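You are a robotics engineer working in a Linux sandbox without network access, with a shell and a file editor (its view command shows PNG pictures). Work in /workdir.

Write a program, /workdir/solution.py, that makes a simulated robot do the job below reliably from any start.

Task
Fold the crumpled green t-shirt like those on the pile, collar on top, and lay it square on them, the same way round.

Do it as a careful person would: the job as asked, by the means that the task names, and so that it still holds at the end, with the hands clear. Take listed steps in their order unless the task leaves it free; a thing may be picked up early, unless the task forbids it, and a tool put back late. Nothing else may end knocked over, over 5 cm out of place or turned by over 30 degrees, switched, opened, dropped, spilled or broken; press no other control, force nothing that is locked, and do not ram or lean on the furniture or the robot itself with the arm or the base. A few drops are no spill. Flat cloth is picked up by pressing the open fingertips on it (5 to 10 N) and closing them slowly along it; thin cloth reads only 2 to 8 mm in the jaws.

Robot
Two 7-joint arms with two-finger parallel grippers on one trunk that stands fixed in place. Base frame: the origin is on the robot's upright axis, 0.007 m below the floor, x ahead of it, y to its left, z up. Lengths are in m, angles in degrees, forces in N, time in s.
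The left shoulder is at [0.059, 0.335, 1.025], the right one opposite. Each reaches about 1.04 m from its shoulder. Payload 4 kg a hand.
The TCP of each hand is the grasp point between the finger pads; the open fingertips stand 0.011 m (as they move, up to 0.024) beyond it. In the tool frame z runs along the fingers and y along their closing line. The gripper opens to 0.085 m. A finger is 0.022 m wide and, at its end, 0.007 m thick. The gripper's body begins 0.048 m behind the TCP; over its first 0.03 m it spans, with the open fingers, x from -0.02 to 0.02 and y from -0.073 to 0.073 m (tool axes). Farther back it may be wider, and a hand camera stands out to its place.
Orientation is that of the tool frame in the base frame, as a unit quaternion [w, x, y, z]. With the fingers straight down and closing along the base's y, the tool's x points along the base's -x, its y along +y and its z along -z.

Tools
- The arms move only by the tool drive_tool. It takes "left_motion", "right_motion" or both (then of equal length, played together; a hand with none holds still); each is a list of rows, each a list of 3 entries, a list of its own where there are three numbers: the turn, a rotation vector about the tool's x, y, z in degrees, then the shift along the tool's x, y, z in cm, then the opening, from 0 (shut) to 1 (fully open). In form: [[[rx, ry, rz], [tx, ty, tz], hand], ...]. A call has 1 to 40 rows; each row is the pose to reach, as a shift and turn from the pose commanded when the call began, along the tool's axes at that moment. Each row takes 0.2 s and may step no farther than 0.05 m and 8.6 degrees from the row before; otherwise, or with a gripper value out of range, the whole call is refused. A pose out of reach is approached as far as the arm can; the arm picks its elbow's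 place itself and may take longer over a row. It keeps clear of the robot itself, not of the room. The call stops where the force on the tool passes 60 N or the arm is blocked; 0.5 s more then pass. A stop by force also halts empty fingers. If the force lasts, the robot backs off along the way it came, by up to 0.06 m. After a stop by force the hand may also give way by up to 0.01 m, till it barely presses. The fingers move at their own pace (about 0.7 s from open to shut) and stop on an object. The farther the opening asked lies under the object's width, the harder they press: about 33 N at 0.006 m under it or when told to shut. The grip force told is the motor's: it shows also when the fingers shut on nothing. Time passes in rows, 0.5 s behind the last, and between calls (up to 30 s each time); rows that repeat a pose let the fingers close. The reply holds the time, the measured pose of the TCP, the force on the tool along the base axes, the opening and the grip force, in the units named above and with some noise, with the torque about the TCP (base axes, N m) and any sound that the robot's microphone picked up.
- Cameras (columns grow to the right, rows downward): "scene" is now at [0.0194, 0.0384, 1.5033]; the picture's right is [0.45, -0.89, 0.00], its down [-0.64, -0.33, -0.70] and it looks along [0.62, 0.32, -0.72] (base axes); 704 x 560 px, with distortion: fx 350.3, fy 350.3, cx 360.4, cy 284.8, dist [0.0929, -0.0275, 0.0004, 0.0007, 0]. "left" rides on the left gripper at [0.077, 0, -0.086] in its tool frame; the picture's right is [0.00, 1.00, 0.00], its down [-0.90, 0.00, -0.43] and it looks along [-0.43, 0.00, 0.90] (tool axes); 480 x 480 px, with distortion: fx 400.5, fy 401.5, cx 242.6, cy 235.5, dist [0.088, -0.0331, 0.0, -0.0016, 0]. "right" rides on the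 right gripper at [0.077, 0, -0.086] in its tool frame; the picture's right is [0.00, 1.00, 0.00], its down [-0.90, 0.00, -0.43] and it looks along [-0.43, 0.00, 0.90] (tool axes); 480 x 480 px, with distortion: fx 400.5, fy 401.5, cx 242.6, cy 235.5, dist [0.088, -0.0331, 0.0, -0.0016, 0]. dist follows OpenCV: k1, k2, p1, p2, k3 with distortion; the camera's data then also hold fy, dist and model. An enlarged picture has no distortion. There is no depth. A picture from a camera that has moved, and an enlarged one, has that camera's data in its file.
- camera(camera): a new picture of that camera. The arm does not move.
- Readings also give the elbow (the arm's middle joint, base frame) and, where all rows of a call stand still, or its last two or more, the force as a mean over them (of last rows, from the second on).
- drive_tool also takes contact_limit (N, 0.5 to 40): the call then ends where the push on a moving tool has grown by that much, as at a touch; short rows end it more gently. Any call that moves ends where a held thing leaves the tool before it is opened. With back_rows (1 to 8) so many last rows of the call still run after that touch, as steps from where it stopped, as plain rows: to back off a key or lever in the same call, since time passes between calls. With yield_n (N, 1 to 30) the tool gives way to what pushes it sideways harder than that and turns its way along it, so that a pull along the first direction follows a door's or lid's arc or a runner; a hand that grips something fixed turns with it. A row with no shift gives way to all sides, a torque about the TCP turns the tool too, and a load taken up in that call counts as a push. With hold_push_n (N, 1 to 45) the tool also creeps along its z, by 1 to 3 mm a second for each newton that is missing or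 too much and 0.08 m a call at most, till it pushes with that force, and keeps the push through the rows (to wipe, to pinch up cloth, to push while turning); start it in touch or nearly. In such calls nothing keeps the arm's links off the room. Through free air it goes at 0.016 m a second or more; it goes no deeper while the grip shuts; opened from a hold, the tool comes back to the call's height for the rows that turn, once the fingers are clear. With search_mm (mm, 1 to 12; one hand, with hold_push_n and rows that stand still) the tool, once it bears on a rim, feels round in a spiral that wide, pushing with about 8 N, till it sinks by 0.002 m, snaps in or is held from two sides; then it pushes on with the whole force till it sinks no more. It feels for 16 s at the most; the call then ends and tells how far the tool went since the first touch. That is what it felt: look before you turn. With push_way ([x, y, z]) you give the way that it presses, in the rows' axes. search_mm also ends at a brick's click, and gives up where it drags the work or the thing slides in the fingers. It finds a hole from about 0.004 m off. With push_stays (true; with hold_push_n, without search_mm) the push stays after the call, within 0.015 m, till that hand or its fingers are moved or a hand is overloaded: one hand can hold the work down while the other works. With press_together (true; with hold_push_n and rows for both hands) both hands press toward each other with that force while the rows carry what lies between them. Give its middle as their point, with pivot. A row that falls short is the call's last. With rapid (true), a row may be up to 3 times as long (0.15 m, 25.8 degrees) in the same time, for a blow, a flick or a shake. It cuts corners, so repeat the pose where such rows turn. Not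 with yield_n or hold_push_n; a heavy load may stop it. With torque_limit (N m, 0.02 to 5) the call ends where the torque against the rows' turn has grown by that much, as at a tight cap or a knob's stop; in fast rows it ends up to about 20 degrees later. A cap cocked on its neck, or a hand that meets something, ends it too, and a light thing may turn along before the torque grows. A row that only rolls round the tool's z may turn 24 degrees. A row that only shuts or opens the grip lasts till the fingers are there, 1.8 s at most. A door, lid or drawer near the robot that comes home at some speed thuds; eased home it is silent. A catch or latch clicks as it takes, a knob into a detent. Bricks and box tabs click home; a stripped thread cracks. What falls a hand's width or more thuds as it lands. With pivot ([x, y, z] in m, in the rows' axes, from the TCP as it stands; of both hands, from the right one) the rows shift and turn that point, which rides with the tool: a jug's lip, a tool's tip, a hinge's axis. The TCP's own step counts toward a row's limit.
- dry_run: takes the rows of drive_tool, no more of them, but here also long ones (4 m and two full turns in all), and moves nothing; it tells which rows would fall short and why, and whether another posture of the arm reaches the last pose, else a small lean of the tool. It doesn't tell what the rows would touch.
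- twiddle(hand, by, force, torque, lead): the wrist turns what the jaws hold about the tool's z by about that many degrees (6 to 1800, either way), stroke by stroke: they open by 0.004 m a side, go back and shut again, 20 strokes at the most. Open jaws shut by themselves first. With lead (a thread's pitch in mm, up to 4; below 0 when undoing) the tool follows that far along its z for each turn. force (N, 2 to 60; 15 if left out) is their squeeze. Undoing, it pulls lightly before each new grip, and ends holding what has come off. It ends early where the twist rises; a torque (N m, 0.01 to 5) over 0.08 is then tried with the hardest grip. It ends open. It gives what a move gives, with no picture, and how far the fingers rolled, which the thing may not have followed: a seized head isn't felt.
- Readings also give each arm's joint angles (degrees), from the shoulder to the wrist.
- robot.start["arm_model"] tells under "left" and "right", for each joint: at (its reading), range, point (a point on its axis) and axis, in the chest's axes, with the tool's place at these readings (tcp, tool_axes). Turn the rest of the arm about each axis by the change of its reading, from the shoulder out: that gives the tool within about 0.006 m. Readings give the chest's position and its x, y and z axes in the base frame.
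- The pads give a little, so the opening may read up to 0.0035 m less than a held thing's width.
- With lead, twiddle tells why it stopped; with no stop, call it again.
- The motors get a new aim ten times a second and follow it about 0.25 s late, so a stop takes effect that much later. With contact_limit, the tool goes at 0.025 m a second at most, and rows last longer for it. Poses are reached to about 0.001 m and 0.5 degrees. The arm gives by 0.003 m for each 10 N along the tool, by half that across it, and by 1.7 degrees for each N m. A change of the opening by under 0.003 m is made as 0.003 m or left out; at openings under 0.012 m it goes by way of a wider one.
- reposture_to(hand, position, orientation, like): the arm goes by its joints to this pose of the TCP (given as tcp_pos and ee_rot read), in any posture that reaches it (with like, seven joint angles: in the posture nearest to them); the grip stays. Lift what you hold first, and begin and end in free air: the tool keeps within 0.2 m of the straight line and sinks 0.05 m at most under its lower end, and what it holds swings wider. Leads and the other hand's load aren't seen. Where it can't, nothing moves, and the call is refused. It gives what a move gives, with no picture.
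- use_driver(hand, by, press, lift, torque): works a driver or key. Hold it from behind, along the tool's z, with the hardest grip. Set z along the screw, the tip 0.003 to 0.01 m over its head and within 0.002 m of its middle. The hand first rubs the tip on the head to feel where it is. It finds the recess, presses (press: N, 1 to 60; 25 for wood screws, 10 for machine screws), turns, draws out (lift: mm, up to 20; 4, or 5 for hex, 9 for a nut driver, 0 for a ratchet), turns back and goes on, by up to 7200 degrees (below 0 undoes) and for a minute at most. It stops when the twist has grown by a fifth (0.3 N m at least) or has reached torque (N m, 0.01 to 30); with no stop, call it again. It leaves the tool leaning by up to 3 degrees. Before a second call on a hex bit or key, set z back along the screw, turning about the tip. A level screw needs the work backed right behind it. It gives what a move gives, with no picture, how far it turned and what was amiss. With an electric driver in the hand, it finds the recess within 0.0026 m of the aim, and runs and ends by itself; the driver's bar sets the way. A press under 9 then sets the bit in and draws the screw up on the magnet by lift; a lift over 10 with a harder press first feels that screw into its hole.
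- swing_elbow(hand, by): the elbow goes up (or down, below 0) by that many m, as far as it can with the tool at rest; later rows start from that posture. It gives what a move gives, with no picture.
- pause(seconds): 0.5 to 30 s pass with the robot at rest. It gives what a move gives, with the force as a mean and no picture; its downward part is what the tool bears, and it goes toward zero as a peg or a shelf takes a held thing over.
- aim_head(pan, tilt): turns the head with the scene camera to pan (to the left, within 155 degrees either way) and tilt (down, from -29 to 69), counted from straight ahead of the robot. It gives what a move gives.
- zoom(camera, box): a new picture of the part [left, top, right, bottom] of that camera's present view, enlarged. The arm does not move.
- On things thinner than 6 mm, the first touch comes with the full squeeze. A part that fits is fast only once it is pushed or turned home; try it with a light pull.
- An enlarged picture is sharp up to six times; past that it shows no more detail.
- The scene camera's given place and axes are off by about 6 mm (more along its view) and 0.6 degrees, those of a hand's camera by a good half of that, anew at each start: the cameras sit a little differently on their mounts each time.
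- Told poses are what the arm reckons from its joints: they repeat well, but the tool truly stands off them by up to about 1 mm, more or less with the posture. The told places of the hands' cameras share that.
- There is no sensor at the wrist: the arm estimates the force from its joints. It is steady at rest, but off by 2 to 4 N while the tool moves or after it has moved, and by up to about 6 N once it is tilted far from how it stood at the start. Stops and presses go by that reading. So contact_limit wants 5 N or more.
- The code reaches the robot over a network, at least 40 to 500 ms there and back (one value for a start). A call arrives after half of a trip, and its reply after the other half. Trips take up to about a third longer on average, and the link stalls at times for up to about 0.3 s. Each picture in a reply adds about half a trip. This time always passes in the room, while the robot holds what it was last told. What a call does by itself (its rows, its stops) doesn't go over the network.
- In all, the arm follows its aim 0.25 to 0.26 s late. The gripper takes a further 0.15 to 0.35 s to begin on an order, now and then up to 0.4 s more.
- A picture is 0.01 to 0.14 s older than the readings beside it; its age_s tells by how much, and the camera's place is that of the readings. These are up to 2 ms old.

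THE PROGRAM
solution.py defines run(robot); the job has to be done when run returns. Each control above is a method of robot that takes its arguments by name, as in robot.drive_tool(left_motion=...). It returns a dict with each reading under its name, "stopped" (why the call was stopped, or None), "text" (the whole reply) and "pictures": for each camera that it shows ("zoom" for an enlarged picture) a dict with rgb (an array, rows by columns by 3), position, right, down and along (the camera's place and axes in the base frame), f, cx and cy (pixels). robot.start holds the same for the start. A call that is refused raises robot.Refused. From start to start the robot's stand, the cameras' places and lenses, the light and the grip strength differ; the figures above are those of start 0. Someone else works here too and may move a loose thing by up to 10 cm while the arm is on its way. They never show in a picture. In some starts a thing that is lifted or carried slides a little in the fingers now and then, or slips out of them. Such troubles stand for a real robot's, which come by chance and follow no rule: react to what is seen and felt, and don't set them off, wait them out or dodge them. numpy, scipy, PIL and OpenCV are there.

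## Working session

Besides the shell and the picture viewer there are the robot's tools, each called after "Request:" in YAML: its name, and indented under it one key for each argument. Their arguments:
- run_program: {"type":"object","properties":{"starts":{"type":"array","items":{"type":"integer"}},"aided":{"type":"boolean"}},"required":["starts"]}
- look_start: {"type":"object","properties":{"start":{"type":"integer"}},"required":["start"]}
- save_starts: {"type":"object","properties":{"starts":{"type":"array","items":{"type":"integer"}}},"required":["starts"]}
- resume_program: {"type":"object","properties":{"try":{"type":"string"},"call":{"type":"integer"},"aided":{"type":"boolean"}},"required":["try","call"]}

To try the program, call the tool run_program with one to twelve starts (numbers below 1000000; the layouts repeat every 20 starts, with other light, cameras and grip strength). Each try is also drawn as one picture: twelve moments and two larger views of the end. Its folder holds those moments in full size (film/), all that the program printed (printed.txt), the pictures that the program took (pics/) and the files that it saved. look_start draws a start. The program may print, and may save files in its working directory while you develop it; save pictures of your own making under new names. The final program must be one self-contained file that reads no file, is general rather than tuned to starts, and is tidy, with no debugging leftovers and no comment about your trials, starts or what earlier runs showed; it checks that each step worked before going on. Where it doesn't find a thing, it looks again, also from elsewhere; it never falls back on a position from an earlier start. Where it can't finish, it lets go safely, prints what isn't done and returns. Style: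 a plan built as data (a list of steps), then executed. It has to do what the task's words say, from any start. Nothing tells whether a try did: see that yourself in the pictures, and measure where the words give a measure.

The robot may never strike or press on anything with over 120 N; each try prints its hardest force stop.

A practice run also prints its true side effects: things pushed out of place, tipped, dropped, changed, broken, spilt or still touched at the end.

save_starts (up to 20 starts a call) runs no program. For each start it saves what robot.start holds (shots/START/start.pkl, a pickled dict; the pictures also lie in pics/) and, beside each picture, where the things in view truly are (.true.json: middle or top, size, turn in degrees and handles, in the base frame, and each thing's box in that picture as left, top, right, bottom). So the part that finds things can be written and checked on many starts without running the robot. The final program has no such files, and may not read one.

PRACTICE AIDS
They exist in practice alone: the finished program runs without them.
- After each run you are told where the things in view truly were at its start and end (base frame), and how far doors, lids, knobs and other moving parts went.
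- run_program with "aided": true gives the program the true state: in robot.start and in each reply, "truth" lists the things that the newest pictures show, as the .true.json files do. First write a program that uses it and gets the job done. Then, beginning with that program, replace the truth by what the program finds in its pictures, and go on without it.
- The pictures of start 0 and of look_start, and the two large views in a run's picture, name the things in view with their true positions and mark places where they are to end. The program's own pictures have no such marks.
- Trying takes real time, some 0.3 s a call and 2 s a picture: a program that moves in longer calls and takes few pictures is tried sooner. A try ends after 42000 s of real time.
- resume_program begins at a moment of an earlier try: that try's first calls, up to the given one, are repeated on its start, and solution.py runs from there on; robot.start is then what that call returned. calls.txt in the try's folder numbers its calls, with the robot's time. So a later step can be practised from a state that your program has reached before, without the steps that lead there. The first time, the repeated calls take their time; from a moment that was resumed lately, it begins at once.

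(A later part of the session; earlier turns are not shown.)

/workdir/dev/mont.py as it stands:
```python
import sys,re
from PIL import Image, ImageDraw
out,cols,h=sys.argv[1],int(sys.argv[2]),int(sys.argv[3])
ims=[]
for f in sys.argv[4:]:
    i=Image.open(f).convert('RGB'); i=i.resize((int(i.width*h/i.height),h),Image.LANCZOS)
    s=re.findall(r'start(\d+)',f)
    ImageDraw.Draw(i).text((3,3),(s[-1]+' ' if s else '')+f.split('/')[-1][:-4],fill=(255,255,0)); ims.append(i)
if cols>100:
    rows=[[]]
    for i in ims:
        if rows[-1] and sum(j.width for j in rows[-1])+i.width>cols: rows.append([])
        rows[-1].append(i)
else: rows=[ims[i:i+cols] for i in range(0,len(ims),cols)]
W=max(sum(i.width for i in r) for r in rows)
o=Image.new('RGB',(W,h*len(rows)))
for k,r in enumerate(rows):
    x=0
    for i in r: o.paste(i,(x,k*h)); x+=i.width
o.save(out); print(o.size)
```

View /tmp/a17.jpg

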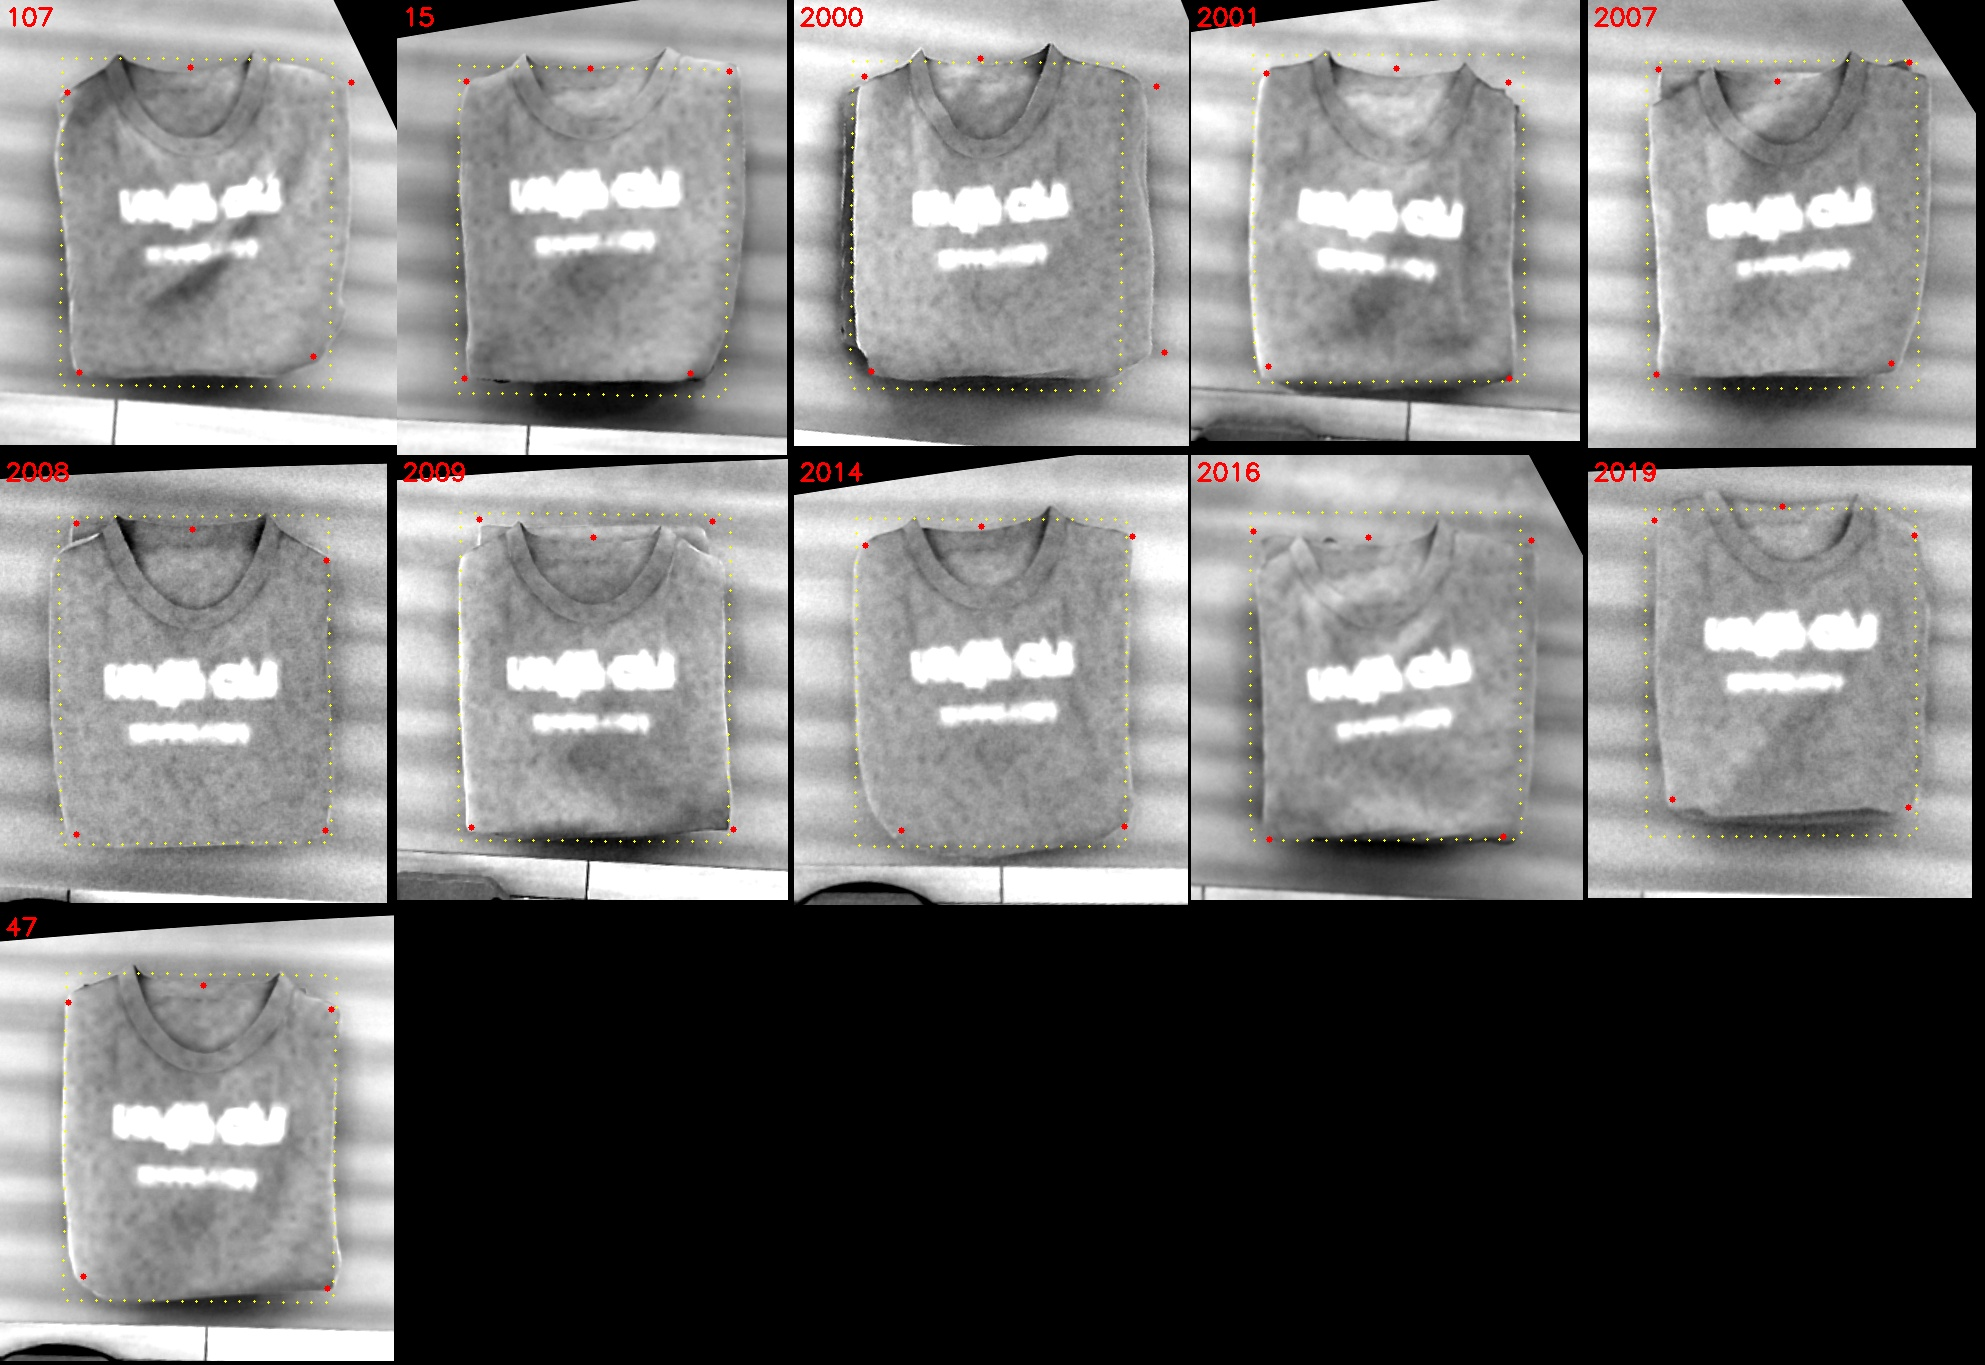

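```bash
cd /workdir/dev; grep -n -A60 "STEP fold its lower" ../runs/017_start2000/log.txt | cut -c1-260 | tail -75; python mont.py /tmp/b.jpg 4 480 ../runs/017_start2000/d151_crease.jpg ../runs/017_start2000/d159_air.jpg ../runs/017_start2000/d171_final.jpg ../runs/017_start2000/d172_side.jpg; cat dbg.py
```

```text
432:STEP fold its lower half under 431.1
433-#133 t=431 zoom rows 0 real 1 sim 0.0  
434-      truth [[0.526, 0.629, 0.756], [0.442, 0.337, 0.759], [0.711, 0.195, 0.753], [0.754, 0.571, 0.762]] [0.707, 0.389, 0.759] 0.69 0.786 
435-pile Rect(centre=array([0.966, 0.037]), angle=48.4708824121952, half=array([0.111, 0.093])) Lettering(frame=Rect(centre=array([0.962, 0.025]), angle=-128.87281897027154, half=array([0.015, 0.03 ])), area=0.00247275) [([0.97, 0.046, 0.756], 46.0), ([0.968, 
436-miss 0.0022
437-last fold cost 105 grip 34 swing 7 tilt 25 side 1 ('left', 'right') askew [0, 0] leans [ 0.  0. 24. -0.] [ 30. -62.  34. -22.] [  0. -25.  27. -29.]
438-plan 0 cost 230 skew 40 ('left', 'right') tilt 25.0 grip 41
439-#134 t=440 drive_tool rows 18 real 8 sim 8.8 {'rapid': True} 
440-      l [0.713 0.553 0.765] hd 75 ln 0 w 0.0300 F [-1.2, 0.5, 0.3] g 0.1 j [-15, 68, 14, 39, -13, 75, -51]
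441-      r [0.65  0.306 0.771] hd 75 ln 33 w 0.0300 F [-0.5, 1.3, 0.9] g 0.1 j [30, 86, -74, 27, 61, 56, 23]
442-      err mm {'l': array([-2., -1., -3.]), 'r': array([-0., -1., -4.])}
443-#135 t=442 drive_tool rows 3 real 15 sim 2.1  
444-      l [0.715 0.555 0.749] hd 75 ln 0 w 0.0300 F [-1.4, 0.9, 3.3] g 0.1 j [-15, 69, 14, 39, -13, 73, -51]
445-      r [0.65  0.307 0.754] hd 75 ln 33 w 0.0300 F [-0.5, -0.3, 3.3] g 0.3 j [30, 87, -74, 27, 61, 55, 24]
446-#136 t=448 drive_tool rows 3 real 66 sim 6.1 {'hold_push_n': 6.5} 
447-      l [0.716 0.555 0.749] hd 75 ln 0 w 0.0039 F [-2.6, 0.5, 6.6] g 10.4 j [-15, 69, 14, 39, -13, 73, -51]
448-      r [0.651 0.31  0.754] hd 75 ln 33 w 0.0036 F [-1.4, 0.2, 7.5] g 7.5 j [30, 87, -74, 26, 61, 54, 24]
449-      err mm {'l': array([1., 0., 1.]), 'r': array([1., 3., 0.])}
450-#137 t=454 drive_tool rows 22 real 49 sim 6.0  
451-      l [0.637 0.545 0.973] hd 130 ln 0 w 0.0039 F [-2.0, 0.3, 0.9] g 9.8 j [-11, 47, 25, 47, -18, 90, -100]
452-      r [0.807 0.344 0.971] hd 130 ln 63 w 0.0025 F [-1.7, 1.8, -1.0] g 4.3 j [33, 77, -60, 25, 81, 29, 61]
453-      err mm {'l': array([-1., -1., -3.]), 'r': array([-1.,  1., -5.])}
454-#138 t=454 zoom rows 0 real 3 sim 0.0  
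455-      truth [[0.608, 0.554, 0.768], [0.788, 0.32, 0.772], [0.821, 0.289, 0.835], [0.68, 0.552, 0.839]] [0.743, 0.45, 0.767] 0.14 0.983 
456-#139 t=460 drive_tool rows 17 real 46 sim 5.4  
457-      l [0.449 0.389 0.755] hd 130 ln 24 w 0.0036 F [-0.1, 2.3, 0.4] g 9.5 j [24, 36, 25, 137, -22, -8, -114]
458-      r [0.619 0.186 0.754] hd 130 ln 25 w 0.0028 F [0.6, 0.8, 1.7] g 4.5 j [21, 73, -59, 64, 78, 52, 46]
459-      err mm {'l': array([-1.,  1., -3.]), 'r': array([-1.,  0., -5.])}
460-#140 t=462 drive_tool rows 7 real 20 sim 2.9  
461-      l [0.422 0.366 0.786] hd 130 ln 22 w 0.0249 F [-0.6, 0.6, 0.1] g 0.0 j [39, 31, 39, 138, -25, 4, -113]
462-      r [0.593 0.164 0.784] hd 130 ln 25 w 0.0249 F [1.3, 0.4, -1.2] g 0.0 j [18, 68, -59, 73, 78, 52, 42]
463-      err mm {'l': array([-1.,  0., -4.]), 'r': array([-0.,  0., -5.])}
464-#141 t=467 drive_tool rows 16 real 3 sim 5.0 {'rapid': True} 
465-      l [0.248 0.683 1.028] hd 62 ln 0 w 0.0496 F [-1.9, 1.6, 1.1] g 0.1 j [-25, 16, 49, 92, -12, 78, 13]
466-      r [ 0.248 -0.683  1.027] hd -62 ln 0 w 0.0496 F [-0.3, -0.1, -0.2] g 0.0 j [-99, 20, -51, 90, 15, 78, -15]
467-#142 t=467 zoom rows 0 real 1 sim 0.0  
468-      truth [[0.584, 0.527, 0.748], [0.758, 0.296, 0.748], [0.734, 0.211, 0.747], [0.561, 0.461, 0.766]] [0.699, 0.416, 0.752] 0.49 0.786 
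469-half: slope 2.6 top 0.008 fold [-0.217 -0.223 -0.223 -0.223 -0.224 -0.224 -0.222 -0.219 -0.219] hem {1: -0.01573968327725539, -1: -0.02039560845970545} width -0.20846253583946742 0.17962581686537665 laid [ 0.012 -0.003] 2.2687880145309123 own [[-0.014, 0.1
470-STEP slide the pile to where both hands reach 467.4
471-#143 t=467 zoom rows 0 real 1 sim 0.0  
472-      truth [[0.584, 0.527, 0.748], [0.758, 0.296, 0.748], [0.734, 0.211, 0.747], [0.561, 0.461, 0.766]] [0.699, 0.416, 0.752] 0.49 0.786 
473-pile Rect(centre=array([0.966, 0.037]), angle=48.230995258475026, half=array([0.111, 0.093])) Lettering(frame=Rect(centre=array([0.962, 0.025]), angle=-128.89140277084073, half=array([0.015, 0.03 ])), area=0.0024885000000000003) [([0.97, 0.046, 0.756], 46.
474-miss 0.0021
475-half: slope 2.6 top 0.008 fold [-0.217 -0.223 -0.223 -0.223 -0.224 -0.224 -0.222 -0.219 -0.219] hem {1: -0.01573968327725539, -1: -0.02039560845970545} width -0.20846253583946742 0.17962581686537665 laid [ 0.012 -0.003] 2.2687880145309123 own [[-0.014, 0.1
476-last fold cost 182 grip 35 swing 5 tilt 25 side -1 ('left', 'right') askew [0, 0] leans [ 0.  0. 30. -0.] [ 12. -17.  37.  -7.] [ 38. -50.  42.   1.]
477-last fold cost 105 grip 35 swing 5 tilt 25 side 1 ('left', 'right') askew [0, 0] leans [ 0.  0. 27.  0.] [ 29. -61.  34. -22.] [ -0. -25.  27. -29.]
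478-#144 t=473 drive_tool rows 14 real 3 sim 5.7 {'rapid': True} 
479-      l [0.932 0.061 0.807] hd -17 ln 37 w 0.0000 F [-1.7, -0.3, -0.1] g 31.0 j [21, 75, 20, 27, -24, 44, 8]
480-      err mm {'l': array([-1., -1., -5.]), 'r': array([-0.,  0., -3.])}
481-#145 t=475 drive_tool rows 2 real 3 sim 2.0  
482-      l [0.933 0.062 0.792] hd -17 ln 37 w 0.0000 F [-2.1, -0.7, 1.5] g 31.7 j [21, 76, 20, 27, -24, 42, 8]
483-#146 t=477 drive_tool rows 6 real 4 sim 2.0 {'hold_push_n': 6.5, 'push_way': [-0.5948227867513414, -8.326672684688674e-17, 0.8038568606172175]} 
484-      l [0.933 0.062 0.789] hd -17 ln 37 w 0.0000 F [-4.8, 0.3, 5.3] g 28.8 j [21, 76, 20, 28, -24, 42, 8]
485-      err mm {'l': array([-0.,  1., -2.]), 'r': array([-1.,  0., -3.])}
486-#147 t=481 drive_tool rows 16 real 8 sim 4.0 {'hold_push_n': 15.0, 'push_way': [-0.5948227867513414, -8.326672684688674e-17, 0.8038568606172175]} 
487-      l [0.856 0.112 0.785] hd -17 ln 20 w 0.0000 F [3.6, -3.1, 13.3] g 28.7 j [19, 73, 20, 28, -22, 62, 8]
488-      err mm {'l': array([ 7., -5., -4.]), 'r': array([-0.,  0., -3.])}
489-#148 t=483 drive_tool rows 2 real 3 sim 1.8  
490-      l [0.849 0.117 0.798] hd -17 ln 20 w 0.0249 F [-1.2, 0.3, 0.7] g 0.1 j [20, 70, 20, 32, -21, 60, 9]
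491-#149 t=487 drive_tool rows 12 real 3 sim 4.0 {'rapid': True} 
492-      l [0.246 0.682 1.028] hd 62 ln 0 w 0.0501 F [-0.8, 1.5, -0.3] g 0.2 j [-28, 15, 45, 92, -11, 78, 12]
(2146, 480)

# ---- development logging
import time as _time, json as _json, pickle as _pickle, traceback as _tb
np.set_printoptions(precision=3, suppress=True, linewidth=220, **({'legacy': '1.25'} if np.__version__ >= '2' else {}))
_logf = open("log.txt", "w")
def LOG(*a):
    print(*a, file=_logf, flush=True)
_call = Arms.call
_N = [0]; TRUTH = {}
def _logged(self, control, **k):
    t = _time.time(); c = self.state["clock"]
    r = _call(self, control, **k); _N[0] += 1
    hs = [h for h in HANDS if h + "_motion" in k or k.get("hand") == h]
    n = len(k[hs[0] + "_motion"]) if control == "drive_tool" else 0
    opt = {a: b for a, b in k.items() if not a.endswith("_motion")} if control == "drive_tool" else ""
    LOG("#%d t=%.0f %s rows %d real %.0f sim %.1f %s %s" % (_N[0], self.state["clock"], control, n, _time.time() - t, self.state["clock"] - c, opt or "", (r.get("stopped") or "")[:70]))
    for h in hs:
        m = self.measured(h, 0)
        LOG("     ", h[0], m.tip, "hd %.0f ln %.0f" % (m.heading, norm(m.lean)), "w %.4f" % r[h + "_width"], "F", r[h + "_wrist_force"], "g", r[h + "_gripper_force"], "j", [round(j) for j in r[h + "_joint angles"]])
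    for line in r.get("text", "").split("\n"):
        if line and not line.startswith(("clock", "left", "right", "chest", "head", "stopped", "pictures", "taken")) and "of its own" not in line: LOG("      >", line[:200])
    piles = [(x["centre"], x["yaw"] + 90) for x in r.get("truth") or [] if x["name"].startswith("folded")]
    if piles: TRUTH["pile"] = piles
    for x in r.get("truth") or []:
        if x["name"] == "green t-shirt" and control in ("zoom", "camera"):
            TRUTH["shirt"] = x; LOG("      truth", x["own_corners"], x["neck"], x["lies_open"], x["top_z"], {a: b for a, b in x.items() if a not in ("own_corners", "neck", "lies_open", "top_z", "name", "box", "centre", "corners")} or "")
    return r
Arms.call = _logged
def SAVE(name, im):
    cv2.imwrite("d%03d_%s.jpg" % (_N[0], name), np.ascontiguousarray(im[..., ::-1]), [cv2.IMWRITE_JPEG_QUALITY, 92])
def DUMP(name, obj):
    _pickle.dump(obj, open("k%03d_%s.pkl" % (_N[0], name), "wb"))

_move = Arms.move
def _moved(self, *legs, **k):
    r = _move(self, *legs, **k)
    e = {h[0]: np.round(1000 * (self.measured(h, 0).tip - self.pose[h].tip)) for h in HANDS}
    if max(norm(v) for v in e.values()) > 3: LOG("      err mm", e)
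    return r
Arms.move = _moved
import os as _os, re as _re
START = int((_re.findall(r"start(\d+)", _os.getcwd()) or [0])[-1])


def SHOW(name, s, frame=None, spots=(), text=""):
    g = Grid(Rect((s.outline.min(0) + s.outline.max(0)) / 2, s.grid.rect.angle, np.array([.28, .3])), 0.001); im = s.view.from_above(g, s.z + 0.004)
    if frame is not None:
        for p in resample(frame.world(PATTERN), 0.012): cv2.circle(im, tuple(int(v) for v in g.pixels(p)), 1, (255, 255, 255), -1)
    for p in spots: cv2.circle(im, tuple(int(v) for v in g.pixels(p)), 4, (255, 0, 0), -1)
    cv2.putText(im, text, (5, im.shape[0] - 10), 0, 1, (255, 255, 0), 2)
    SAVE(name, im)
def AIR(b):
    SAVE("air", View(b.zoom(np.array([b.arms.pose[h].tip + d * UP for h in HANDS for d in (0.06, b.z - 0.03 - b.arms.pose[h].tip[2])]), 40)).rgb)
def OWN(frame):
    return "own " + str(frame.local(np.array(TRUTH["shirt"]["own_corners"] + [TRUTH["shirt"]["neck"]])).round(3).tolist()) if "shirt" in TRUTH else ""
def TOP():
    t = sorted(TRUTH["pile"], key=lambda x: -x[0][2])[0]; return Rect(np.array(t[0][:2]), t[1], np.array([.1145, .0945]))
def CORNERS(side=1):
    if "shirt" not in TRUTH or "pile" not in TRUTH: return ""
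    T = TOP(); c = T.local(np.array(TRUTH["shirt"]["corners"])) * [1, side]
    c = [c[np.argmax(c @ d)] for d in ([1, 1], [-1, 1], [1, -1], [-1, -1])]
    return "nearC %s nearW %s farC %s farW %s neck %s h %d" % (*[np.int32(1000 * p) for p in c], np.int32(1000 * T.local(np.array(TRUTH["shirt"]["neck"])) * [1, side]), 1000 * (TRUTH["shirt"]["top_z"] - max(x[0][2] for x in TRUTH["pile"]) - 0.0105))
def FINAL(job, view, grid, image):
    b = job.bench; im = image.copy()
    for p in resample(b.top_shirt.corners(), 0.01): cv2.circle(im, tuple(int(v) for v in grid.pixels(p)), 1, (255, 255, 255), -1)
    SAVE("final", im); DUMP("final", (view.picture, tuple(b.top_shirt), b.pile_top, dict(TRUTH)))
    SAVE("side", View(b.zoom(at(b.pile._replace(half=b.pile.half + .04).corners(), b.pile_top))).rgb)
    LOG("final", CORNERS())
def LASTFOLD(c, cost):
    grip, legs, pile, lay = c; sw = swing_to(grip, pile.world(lay.way[0, :, :2]))
    LOG("last fold cost %.0f grip %.0f swing %.0f tilt %d side %d" % (cost, grip.cost, sw, lay.tilt, np.sign(lay.way[-1, 0, 1])), grip.order, "askew", [round(wrap(legs[-1][h].heading - pile.angle)) for h in grip.order], "leans", *[np.round([turned(leg[h].lean, -a) for h in grip.order]).ravel() for leg, a in ((grip.poses, pile.angle - sw), (legs[-3], pile.angle), (legs[-1], pile.angle))])
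def CAP(job):
    if job.bench.arms.state["clock"] > LAST_RESTART + 40: raise GiveUp("dev time cap")
_run = run
def run(robot):
    try:
        _run(robot)
    except Exception as e:
        LOG(_tb.format_exc()); print("CRASH", repr(e)[:100])
```

View /tmp/b.jpg

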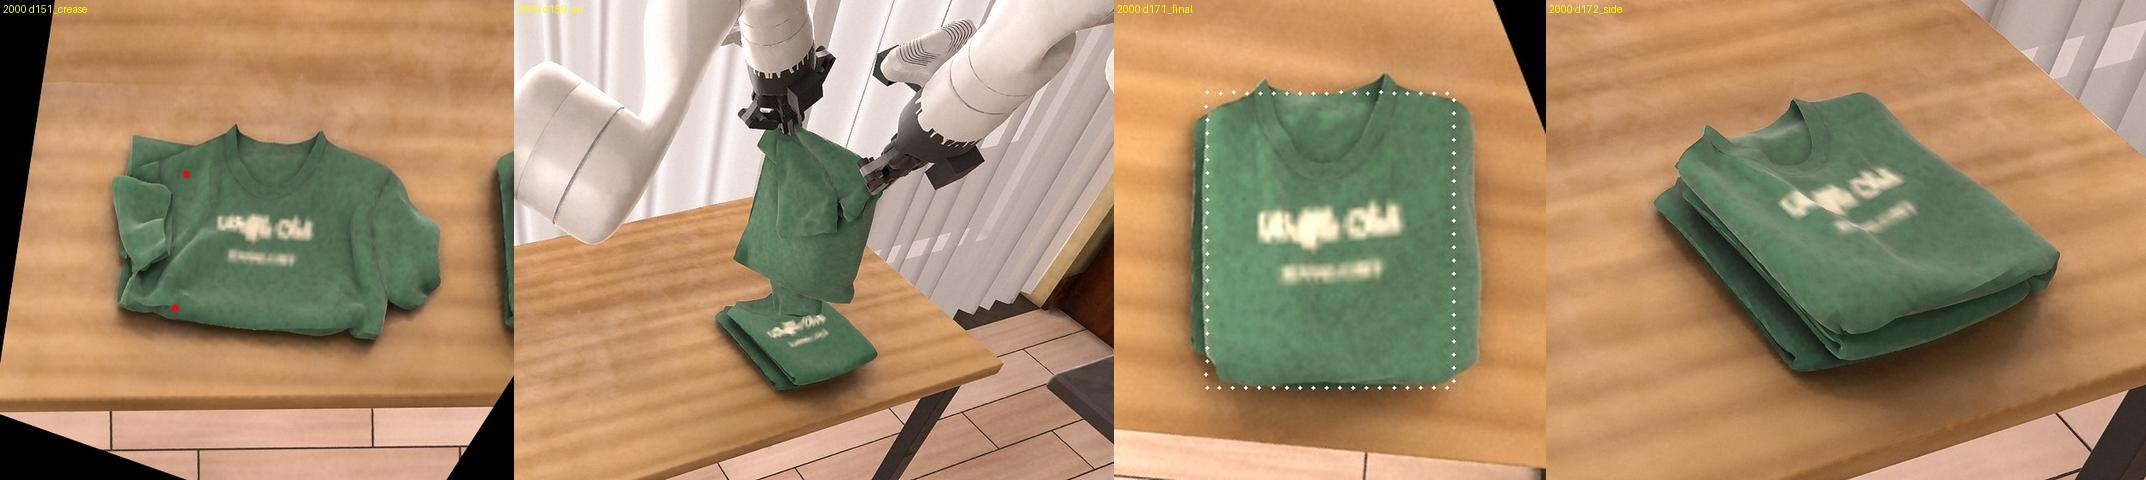

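View /workdir/runs/017_start2000/film.png

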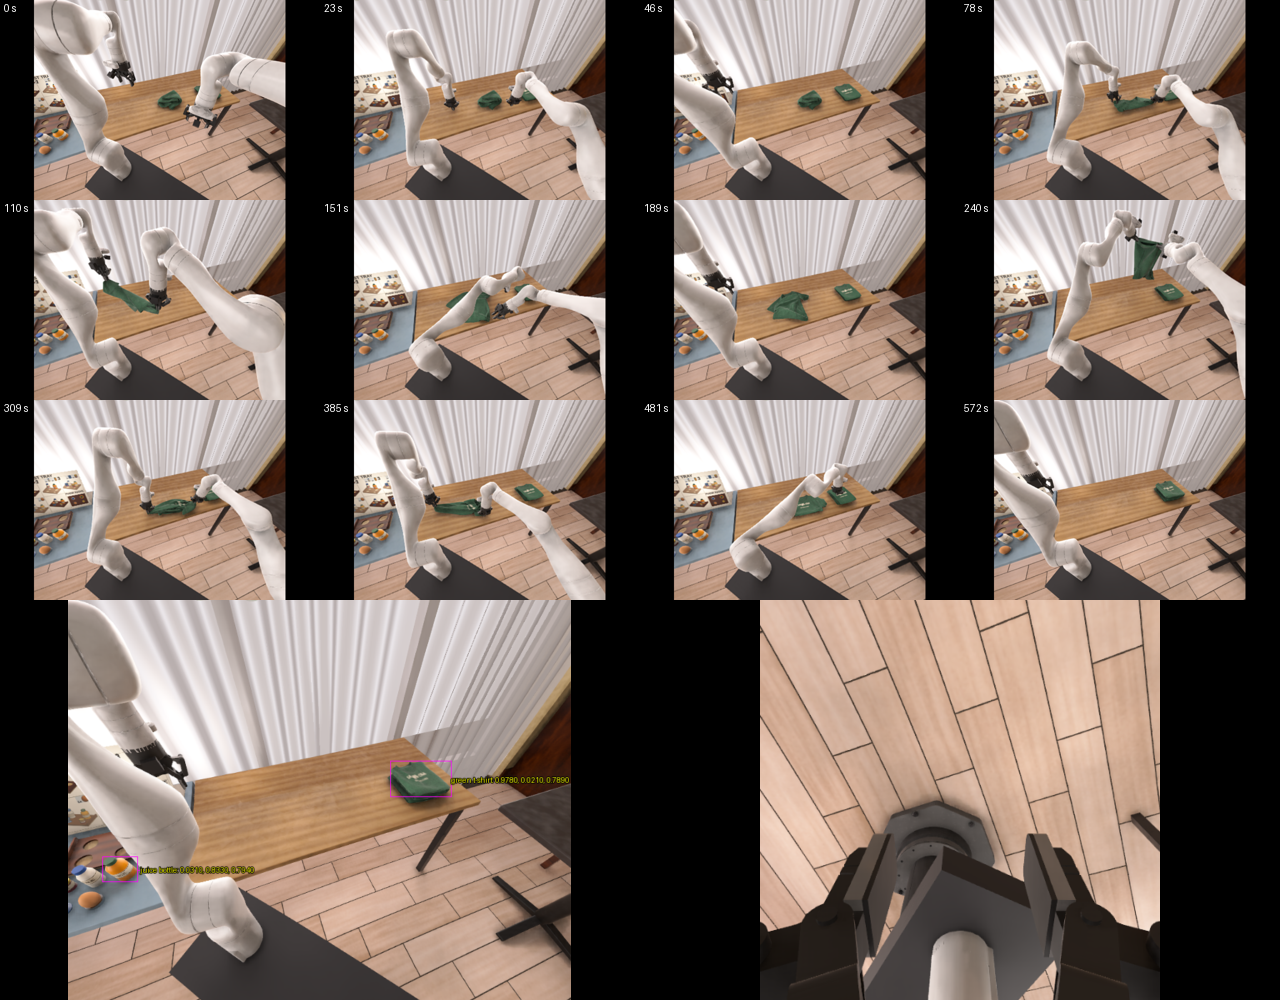

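```bash
cd /workdir/dev; ls ../runs/017_start2000/pics | tail -12; sed -n '/STEP fold the sides/,$p' ../runs/017_start2000/log.txt | cut -c1-240 | grep -v "^      [lr] \[" | tail -70
```

```text
206_left.json
206_left.png
208_left.json
208_left.png
210_left.json
210_left.png
212_zoom.json
212_zoom.png
216_zoom.json
216_zoom.png
221_zoom.json
221_zoom.png
STEP fold the sides under and lay it on the pile 486.9
#151 t=487 zoom rows 0 real 1 sim 0.0  
      truth [[0.584, 0.527, 0.748], [0.758, 0.296, 0.748], [0.734, 0.211, 0.747], [0.561, 0.461, 0.766]] [0.699, 0.416, 0.752] 0.49 0.786 
half: slope 2.2 top 0.008 fold [-0.218 -0.223 -0.223 -0.222 -0.224 -0.224 -0.222 -0.22  -0.219] hem {1: -0.01596886987191773, -1: -0.021022466459640038} width -0.20828778749701768 0.17980932257474935 laid [ 0.012 -0.003] 2.2984349650181173 
last fold cost 111 grip 35 swing 10 tilt 25 side 1 ('left', 'right') askew [0, 0] leans [ 0.  0. 27.  0.] [ 26. -67.  35. -28.] [ -8. -26.  23. -28.]
#152 t=493 drive_tool rows 18 real 6 sim 6.1 {'rapid': True} 
      err mm {'l': array([-0., -2., -1.]), 'r': array([-1., -0., -5.])}
#153 t=494 drive_tool rows 3 real 9 sim 1.4  
#154 t=498 drive_tool rows 3 real 53 sim 4.0 {'hold_push_n': 6.5} 
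      err mm {'l': array([1., 0., 2.]), 'r': array([ 5.,  4., -1.])}
REPINCH {'left': 0.0039}
#155 t=501 drive_tool rows 3 real 52 sim 3.0  
#156 t=504 drive_tool rows 3 real 29 sim 2.1  
#157 t=510 drive_tool rows 3 real 106 sim 6.3 {'hold_push_n': 6.5} 
#158 t=515 drive_tool rows 22 real 61 sim 5.3  
      err mm {'l': array([-0.,  1., -0.]), 'r': array([-2.,  0., -6.])}
#159 t=515 zoom rows 0 real 4 sim 0.0  
      truth [[0.892, 0.209, 1.072], [0.873, 0.205, 0.896], [0.88, 0.123, 0.811], [0.813, 0.147, 1.001]] [0.919, 0.183, 1.062] 0.12 1.144 
#160 t=525 drive_tool rows 40 real 134 sim 9.7  
#161 t=527 drive_tool rows 8 real 36 sim 2.3  
#162 t=531 drive_tool rows 7 real 45 sim 3.7  
      err mm {'l': array([ 0.,  1., -2.]), 'r': array([-2., -1., -5.])}
#163 t=535 drive_tool rows 13 real 3 sim 4.2 {'rapid': True} 
      err mm {'l': array([-1., -1., -4.]), 'r': array([-1., -1., -4.])}
STEP have it lie neat and square on the pile 535.0
#164 t=538 drive_tool rows 12 real 2 sim 3.3 {'rapid': True} 
      err mm {'l': array([ 1.,  1., -1.]), 'r': array([-2., -1., -4.])}
#165 t=540 drive_tool rows 3 real 1 sim 1.4  
      err mm {'l': array([ 1.,  2., -0.]), 'r': array([-2., -1., -4.])}
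#166 t=540 camera rows 0 real 1 sim 0.0  
      truth [[0.93, 0.171, 0.79], [1.014, 0.088, 0.766], [0.96, 0.053, 0.789], [0.923, 0.062, 0.789]] [0.951, 0.173, 0.788] 0.33 0.816 
#167 t=542 drive_tool rows 4 real 1 sim 2.2  
      err mm {'l': array([ 1.,  2., -0.]), 'r': array([-2., -0., -4.])}
#168 t=542 camera rows 0 real 1 sim 0.0  
      truth [[0.93, 0.171, 0.79], [1.014, 0.088, 0.766], [0.96, 0.053, 0.789], [0.923, 0.062, 0.789]] [0.951, 0.173, 0.788] 0.33 0.816 
#169 t=544 drive_tool rows 4 real 1 sim 2.0  
      err mm {'l': array([ 1.,  2., -1.]), 'r': array([-1., -0., -4.])}
#170 t=544 camera rows 0 real 1 sim 0.0  
      truth [[0.93, 0.171, 0.79], [1.014, 0.088, 0.766], [0.96, 0.053, 0.789], [0.923, 0.062, 0.789]] [0.951, 0.173, 0.788] 0.33 0.816 
#171 t=547 drive_tool rows 11 real 2 sim 3.4 {'rapid': True} 
      err mm {'l': array([-1., -1., -3.]), 'r': array([-1., -0., -4.])}
#172 t=547 zoom rows 0 real 1 sim 0.0  
      truth [[0.93, 0.171, 0.79], [1.014, 0.088, 0.766], [0.96, 0.053, 0.789], [0.923, 0.062, 0.789]] [0.951, 0.173, 0.788] 0.33 0.816 
final nearC [103  86] nearW [-102   79] farC [  98 -118] farW [ -87 -125] neck [117   5] h 28
inspect [ 0.012  0.011 -0.001  0.018] [0.002 0.005] 3.7534428476072037 Lettering(frame=Rect(centre=array([0.888, 0.08 ]), angle=-123.78600605858436, half=array([0.016, 0.029])), area=0.002705)
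STEP push the pile back to its place 547.3
push left lean 26 aside 0 roll 0 gap 0.09 touch 0.0850 stroke 0.084 of 0.100
#173 t=552 drive_tool rows 13 real 3 sim 4.9 {'rapid': True} 
      err mm {'l': array([ 0.,  0., -1.]), 'r': array([-2., -0., -4.])}
#174 t=556 drive_tool rows 14 real 18 sim 3.6  
      err mm {'l': array([ 1., -1.,  1.]), 'r': array([-2., -0., -4.])}
#175 t=560 drive_tool rows 13 real 3 sim 4.2 {'rapid': True} 
      err mm {'l': array([-1., -1., -3.]), 'r': array([-1., -1., -4.])}
#176 t=560 zoom rows 0 real 1 sim 0.0  
      truth [[1.006, 0.113, 0.79], [1.083, 0.024, 0.767], [1.027, -0.007, 0.789], [0.991, 0.005, 0.789]] [1.027, 0.113, 0.788] 0.32 0.816 
pile Rect(centre=array([0.949, 0.029]), angle=48.15466136697232, half=array([0.111, 0.093])) Lettering(frame=Rect(centre=array([0.945, 0.031]), angle=-134.83086928432036, half=array([0.011, 0.025])), area=0.00132075) [([0.956, 0.044, 0.756]
miss 0.0045
push right lean 32 aside -45 roll 90 gap 0.00 touch 0.0164 stroke 0.018 of 0.018
#177 t=565 drive_tool rows 16 real 4 sim 5.0 {'rapid': True} 
      err mm {'l': array([-1., -1., -3.]), 'r': array([-2., -1., -6.])}
#178 t=568 drive_tool rows 9 real 9 sim 2.8  
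      err mm {'l': array([-1., -1., -3.]), 'r': array([ 0., -1.,  1.])}
#179 t=572 drive_tool rows 15 real 3 sim 3.9 {'rapid': True} 
      err mm {'l': array([-1., -1., -3.]), 'r': array([1., 0., 2.])}
#180 t=572 zoom rows 0 real 1 sim 0.0  
      truth [[1.021, 0.121, 0.79], [1.097, 0.032, 0.764], [1.041, 0.001, 0.79], [1.005, 0.013, 0.789]] [1.042, 0.121, 0.788] 0.33 0.816 
pile Rect(centre=array([0.956, 0.037]), angle=47.520015942446584, half=array([0.111, 0.093])) Lettering(frame=Rect(centre=array([0.958, 0.039]), angle=-134.709932600317, half=array([0.011, 0.026])), area=0.00136575) [([0.965, 0.032, 0.777],
miss 0.0033
```

```bash
cd /workdir/dev; cat p2_vision.py; cat L.py
```

```text
# ---------------------------------------------------------------- pictures

CLOTH = 0.004  # how thick the flat shirt lies


class View:
    """A picture with its camera; `fix` is a small turn and shift that corrects the told mount."""

    def __init__(self, picture, fix=np.zeros(6)):
        self.picture = picture
        self.rgb = np.asarray(picture["rgb"])
        axes = np.array([picture["right"], picture["down"], picture["along"]], float)
        self.axes = Rotation.from_rotvec(fix[:3]).apply(axes)
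        self.eye = np.asarray(picture["position"], float) + fix[3:]
        self.focal = np.array([picture["f"], picture.get("fy", picture["f"])], float)
        self.middle = np.array([picture["cx"], picture["cy"]], float)
        self.dist = picture.get("dist")

    def pixels(self, points):
        seen = (np.asarray(points, float) - self.eye) @ self.axes.T
        depth = np.maximum(seen[..., 2], 1e-3)
        x, y = seen[..., 0] / depth, seen[..., 1] / depth
        if self.dist is not None:
            k1, k2, p1, p2, k3 = self.dist
            r = np.minimum(x * x + y * y, 3.0)
            gain = 1 + r * (k1 + r * (k2 + r * k3))
            a, b = np.clip(x, -2, 2), np.clip(y, -2, 2)
            x = x * gain + 2 * p1 * a * b + p2 * (r + 2 * a * a)
            y = y * gain + 2 * p2 * a * b + p1 * (r + 2 * b * b)
        return np.stack([x, y], -1) * self.focal + self.middle

    def from_above(self, grid, z):
        """The picture as a map of the level plane at height z."""
        uv = np.clip(self.pixels(at(grid.points(), z)), -9, 9999).astype(np.float32)
        return cv2.remap(self.rgb, uv[..., 0], uv[..., 1], cv2.INTER_LINEAR)

    def relevel(self, xy, z_from, z_to):
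        """Where points mapped at one height lie if they really are at another."""
        share = (self.eye[2] - np.asarray(z_to)) / (self.eye[2] - np.asarray(z_from))
        return self.eye[:2] + (xy - self.eye[:2]) * np.asarray(share)[..., None]


class Grid:
    """Square cells over a rectangle, with its x upward and its y to the left."""

    def __init__(self, rect, cell):
        self.rect, self.cell = rect, cell
        self.shape = tuple(int(n) for n in 2 * rect.half / cell)

    def world(self, pixels):
        return self.rect.world(self.rect.half - np.asarray(pixels, float)[..., ::-1] * self.cell)

    def pixels(self, xy):
        return ((self.rect.half - self.rect.local(xy)) / self.cell)[..., ::-1]

    def points(self):
        return self.world(np.stack(np.indices(self.shape)[::-1], -1))

    def filled(self, *loops):
        mask = np.zeros(self.shape, np.uint8)
        for loop in loops:
            cv2.fillPoly(mask, [np.int32(np.round(self.pixels(loop) * 8))], 1, shift=3)
        return mask > 0

    def read(self, image, xy):
        uv = self.pixels(xy)
        return ndimage.map_coordinates(image, [uv[..., 1], uv[..., 0]], order=1, mode="nearest")

    def outline(self, mask, step=0.004):
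        """The anticlockwise outline of the largest patch."""
        loops, _ = cv2.findContours(np.uint8(mask), cv2.RETR_EXTERNAL, cv2.CHAIN_APPROX_NONE)
        loop = self.world(max(loops, key=cv2.contourArea)[:, 0])
        loop = ndimage.gaussian_filter1d(loop, 1.2, axis=0, mode="wrap")
        loop = resample(loop if signed_area(loop) > 0 else loop[::-1], step)
        return loop + normals(loop) * self.cell / 2


def disc(radius):
    return cv2.getStructuringElement(cv2.MORPH_ELLIPSE, (2 * int(radius) + 1,) * 2)


def morph(mask, operation, radius):
    return cv2.morphologyEx(np.uint8(mask), operation, disc(radius)) > 0


def patches(mask, least):
    """The connected parts of a mask with at least that many cells, largest first."""
    count, labels, stats, _ = cv2.connectedComponentsWithStats(np.uint8(mask), connectivity=4)
    order = sorted(range(1, count), key=lambda k: -stats[k, cv2.CC_STAT_AREA])
    return [labels == k for k in order if stats[k, cv2.CC_STAT_AREA] >= least]


def green_mask(rgb):
    r, g, b = np.moveaxis(cv2.GaussianBlur(np.float32(rgb), (0, 0), 0.8), -1, 0)
    mask = (g > 1.1 * r + 1) & (g > 1.03 * b)
    return morph(morph(mask, cv2.MORPH_OPEN, 1), cv2.MORPH_CLOSE, 2)


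Lettering = namedtuple("Lettering", "frame area")


def find_lettering(grid, image, cloth):
    """The pale print on green cloth: its area, and a frame with its lines along y and its spread as size."""
    r, g, b = np.moveaxis(np.float32(image) / np.median(image[cloth], 0), -1, 0)
    inner = ndimage.binary_fill_holes(morph(cloth, cv2.MORPH_CLOSE, 0.01 / grid.cell))
    pale = (r > 1.5) & (r > 1.3 * g) & (b > 0.98 * g) & morph(inner, cv2.MORPH_ERODE, 0.004 / grid.cell)
    groups = patches(morph(pale, cv2.MORPH_DILATE, 0.012 / grid.cell), 1)
    spots = grid.points()[max((pale & group for group in groups), key=np.sum, default=pale)]
    if len(spots) < 20:
        return Lettering(None, 0.0)
    spread, axes = np.linalg.eigh(np.cov(spots.T))
    frame = Rect(spots.mean(0), float(bearing(axes[:, 0])), np.sqrt(np.abs(spread)))
    return Lettering(frame, len(spots) * grid.cell ** 2)


def shows_whole(lettering):
    return lettering.area > 17e-4 and bool(np.all(lettering.frame.half > [0.011, 0.026]))


def find_table(view, z, inside):
    """The rectangle of wood around a point: the one that gathers most of the wood's yellowness."""
    grid = Grid(Rect(inside, 0.0, np.array([1.0, 1.0])), 0.008)
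    image = view.from_above(grid, z)
    _, g, b = np.moveaxis(cv2.GaussianBlur(np.float32(image), (0, 0), 0.8), -1, 0) + 8
    yellow, seen = np.log(g / b), image.any(-1)
    cloth = ndimage.binary_fill_holes(green_mask(image))
    near = (norm(grid.points() - inside) < 0.22) & ~cloth
    wood, room = np.median(yellow[near]), np.percentile(yellow[seen], 35)
    score = np.clip((yellow - room) / (wood - room) - 0.5, -0.3, 0.3)
    score = np.float32(np.where(cloth, 0.2, np.where(seen, score, -0.1)))
    size = score.shape[0]

    def best_box(angle):
        turn = cv2.getRotationMatrix2D((size / 2, size / 2), -angle, 1.0)
        total = cv2.integral(cv2.warpAffine(score, turn, (size, size), borderValue=-0.1))
        mid = size // 2
        top, bottom, left, right = mid - 20, mid + 20, mid - 20, mid + 20
        for _ in range(3):
            across = total[bottom] - total[top]
            left, right = np.argmin(across[:mid]), mid + np.argmax(across[mid:])
            along = total[:, right] - total[:, left]
            top, bottom = np.argmin(along[:mid]), mid + np.argmax(along[mid:])
        high, low = (size / 2 + 0.5 - np.array([[top, left], [bottom, right]])) * grid.cell
        box = Rect(inside + turned((high + low) / 2, angle), angle, (high - low) / 2)
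        return along[bottom] - along[top], box

    table = max((best_box(a) for a in np.arange(-25.0, 65.0)), key=lambda found: found[0])[1]
    rim = np.sign(table.local(view.eye)) * (np.abs(table.local(view.eye)) > table.half) * 0.008
    return Rect(table.world(-rim), table.angle, table.half - np.abs(rim))


# The shut fingers as two blocks: half their width and thickness, and how far behind the tip they begin.
FINGER_BLOCKS = ((0.011, 0.0075, 0.001), (0.0065, 0.0135, 0.007))


def find_fingertip(view, tip, turn):
    """The pixel of the shut fingers' end, which is grey against wood or cloth; None if hidden."""
    colour = cv2.GaussianBlur(np.float32(view.rgb), (0, 0), 1.0)
    chroma, light = np.ptp(colour, axis=-1), colour.mean(-1)
    grey = (chroma < 0.42 * np.percentile(chroma, 70)) & ~green_mask(view.rgb) & (light < 1.3 * np.percentile(light, 70))
    scale = view.focal[0] / ((tip - view.eye) @ view.axes[2])
    half, play = int(0.04 * scale), int(0.04 * scale)
    expected = view.pixels(tip)

    def fingers(length):
        shape = np.zeros((2 * half + 1,) * 2, np.uint8)
        for wide, thick, begin in FINGER_BLOCKS:
            box = [[x, y, -back] for x in (-wide, wide) for y in (-thick, thick) for back in (begin, length)]
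            hull = cv2.convexHull(np.int32(8 * (view.pixels(tip + turn.apply(box)) - expected + half)))
            cv2.fillConvexPoly(shape, hull, 1, shift=3)
        return shape > 0

    inside = fingers(0.022)
    around = morph(fingers(0.012), cv2.MORPH_DILATE, 0.005 * scale) & ~fingers(0.06)
    pattern = np.float32(inside / inside.sum() - around / around.sum())
    window = cv2.getRectSubPix(np.float32(grey), (2 * (half + play) + 1,) * 2, tuple(expected))
    _, match, _, place = cv2.minMaxLoc(cv2.matchTemplate(window, pattern, cv2.TM_CCORR))
    return expected + np.array(place) - play if match > 0.6 else None


def camera_fix(sightings):
    """The mount correction that puts fingertips at the pixels where they were seen; None if none is likely."""
    spread = np.array([0.01, 0.01, 0.01, 0.006, 0.006, 0.006])

    def misfit(x):
        errors = [(View(picture, x * spread).pixels(tip) - pixel) / picture["f"] / 0.0012
                  for picture, tip, pixel in sightings]
        return np.concatenate(errors + [x])

    fit = optimize.least_squares(misfit, np.zeros(6))
    return fit.x * spread if sightings and norm(fit.fun) < 5 else None


def fit_stack(view, loop, z_foot, z_top):
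    """The rectangle of a stack of shirts, with x toward the collars, from its silhouette as mapped at z_top."""
    facing = np.sum(normals(loop, 4) * unit(view.eye[:2] - loop), -1) > 0
    edge = np.where(facing[:, None], view.relevel(loop, z_top, z_foot + 0.011), view.relevel(loop, z_top, z_top - 0.016))
    first = bounding_rect(edge)
    x = optimize.least_squares(lambda x: Rect(x[:2], 100 * x[2], x[3:]).depth(edge),
                               np.r_[first.centre, first.angle / 100, first.half], loss="cauchy", f_scale=0.002).x
    core = Rect(x[:2], 100 * x[2], x[3:])
    low, high = np.percentile(core.local(edge), [0.5, 99.5], axis=0)
    turns = [Rect(core.world((low + high) / 2), wrap(core.angle + 90 * k), (high - low)[::(-1) ** k] / 2)
             for k in range(4)]

    def notch(rect):
        along, across = rect.local(edge).T
        return rect.half[0] - np.mean(along[(along > 0) & (np.abs(across) < 0.025)])

    return max((rect for rect in turns if rect.half[0] >= rect.half[1]), key=notch)


def track_stack(view, loop, z_foot, z_top, stack):
    """Where a stack of known size has got to, and by how much its silhouette misses that."""
    def misfit(x):
        edges = view.relevel(loop[:, None], z_top, np.linspace(z_foot + 0.008, x[3], 12))
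        return Rect(x[:2], 100 * x[2], stack.half - 0.004).depth(edges).max(1)

    middle = view.relevel(loop.mean(0), z_top, (z_foot + z_top) / 2)
    fit = min((optimize.least_squares(misfit, np.r_[middle, (stack.angle + turn) / 100, z_top - 0.015],
                                      loss="cauchy", f_scale=0.005) for turn in (0, 20, -20)), key=lambda fit: fit.cost)
    return Rect(fit.x[:2], 100 * fit.x[2], stack.half), float(np.median(np.abs(fit.fun)))


class Sight(namedtuple("Sight", "view grid image mask outline z")):
    """The shirt as seen on the table, whose top is at height z."""

    def lettering(self):
        return find_lettering(self.grid, self.image, self.mask)

    def gaps(self, xy):
        """How far points lie from the outline."""
        return cKDTree(self.outline).query(xy)[0]

    def covers(self, xy):
        return self.grid.read(np.float32(self.grid.filled(self.outline)), xy) > 0.5

    def inward(self, point, depth):
        """A spot that far inside the cloth from a point of its outline."""
        cloth = self.grid.points()[self.mask]
        return point + depth * unit(cloth[norm(cloth - point) < 0.05].mean(0) - point)

    def bulges(self):
        """How far each point of the outline stands out from those around it."""
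        chord = (np.roll(self.outline, 8, 0) + np.roll(self.outline, -8, 0)) / 2
        return np.sum((self.outline - chord) * normals(self.outline, 8), -1)

    def plumb_outline(self, radius):
        """The outline as it would be from straight above, for edges that are rounded with that radius."""
        facing, ray = normals(self.outline, 4), at(self.outline, self.z) - self.view.eye
        slant = np.sum(ray[:, :2] * facing, -1) / -ray[:, 2]
        return self.outline - facing * (radius * (slant + np.hypot(1, slant) - 1) - CLOTH * slant)[:, None]


import pickle,glob,sys,re,os
_src=''.join(open('/workdir/dev/'+f).read() for f in sorted(os.listdir('/workdir/dev')) if re.match(r'p\d.*\.py$',f))
exec(compile(_src,'parts','exec'))
np.set_printoptions(precision=3,suppress=True,linewidth=200)
def save(f,im): cv2.imwrite(f,np.ascontiguousarray(im[...,::-1]) if im.ndim==3 else im)
def tile(ims,cols):
    h=max(i.shape[0] for i in ims); w=max(i.shape[1] for i in ims)
    o=np.zeros((h*((len(ims)+cols-1)//cols),w*cols,3),np.uint8)
    for k,i in enumerate(ims): o[k//cols*h:k//cols*h+i.shape[0],k%cols*w:k%cols*w+i.shape[1]]=i
    return o
```

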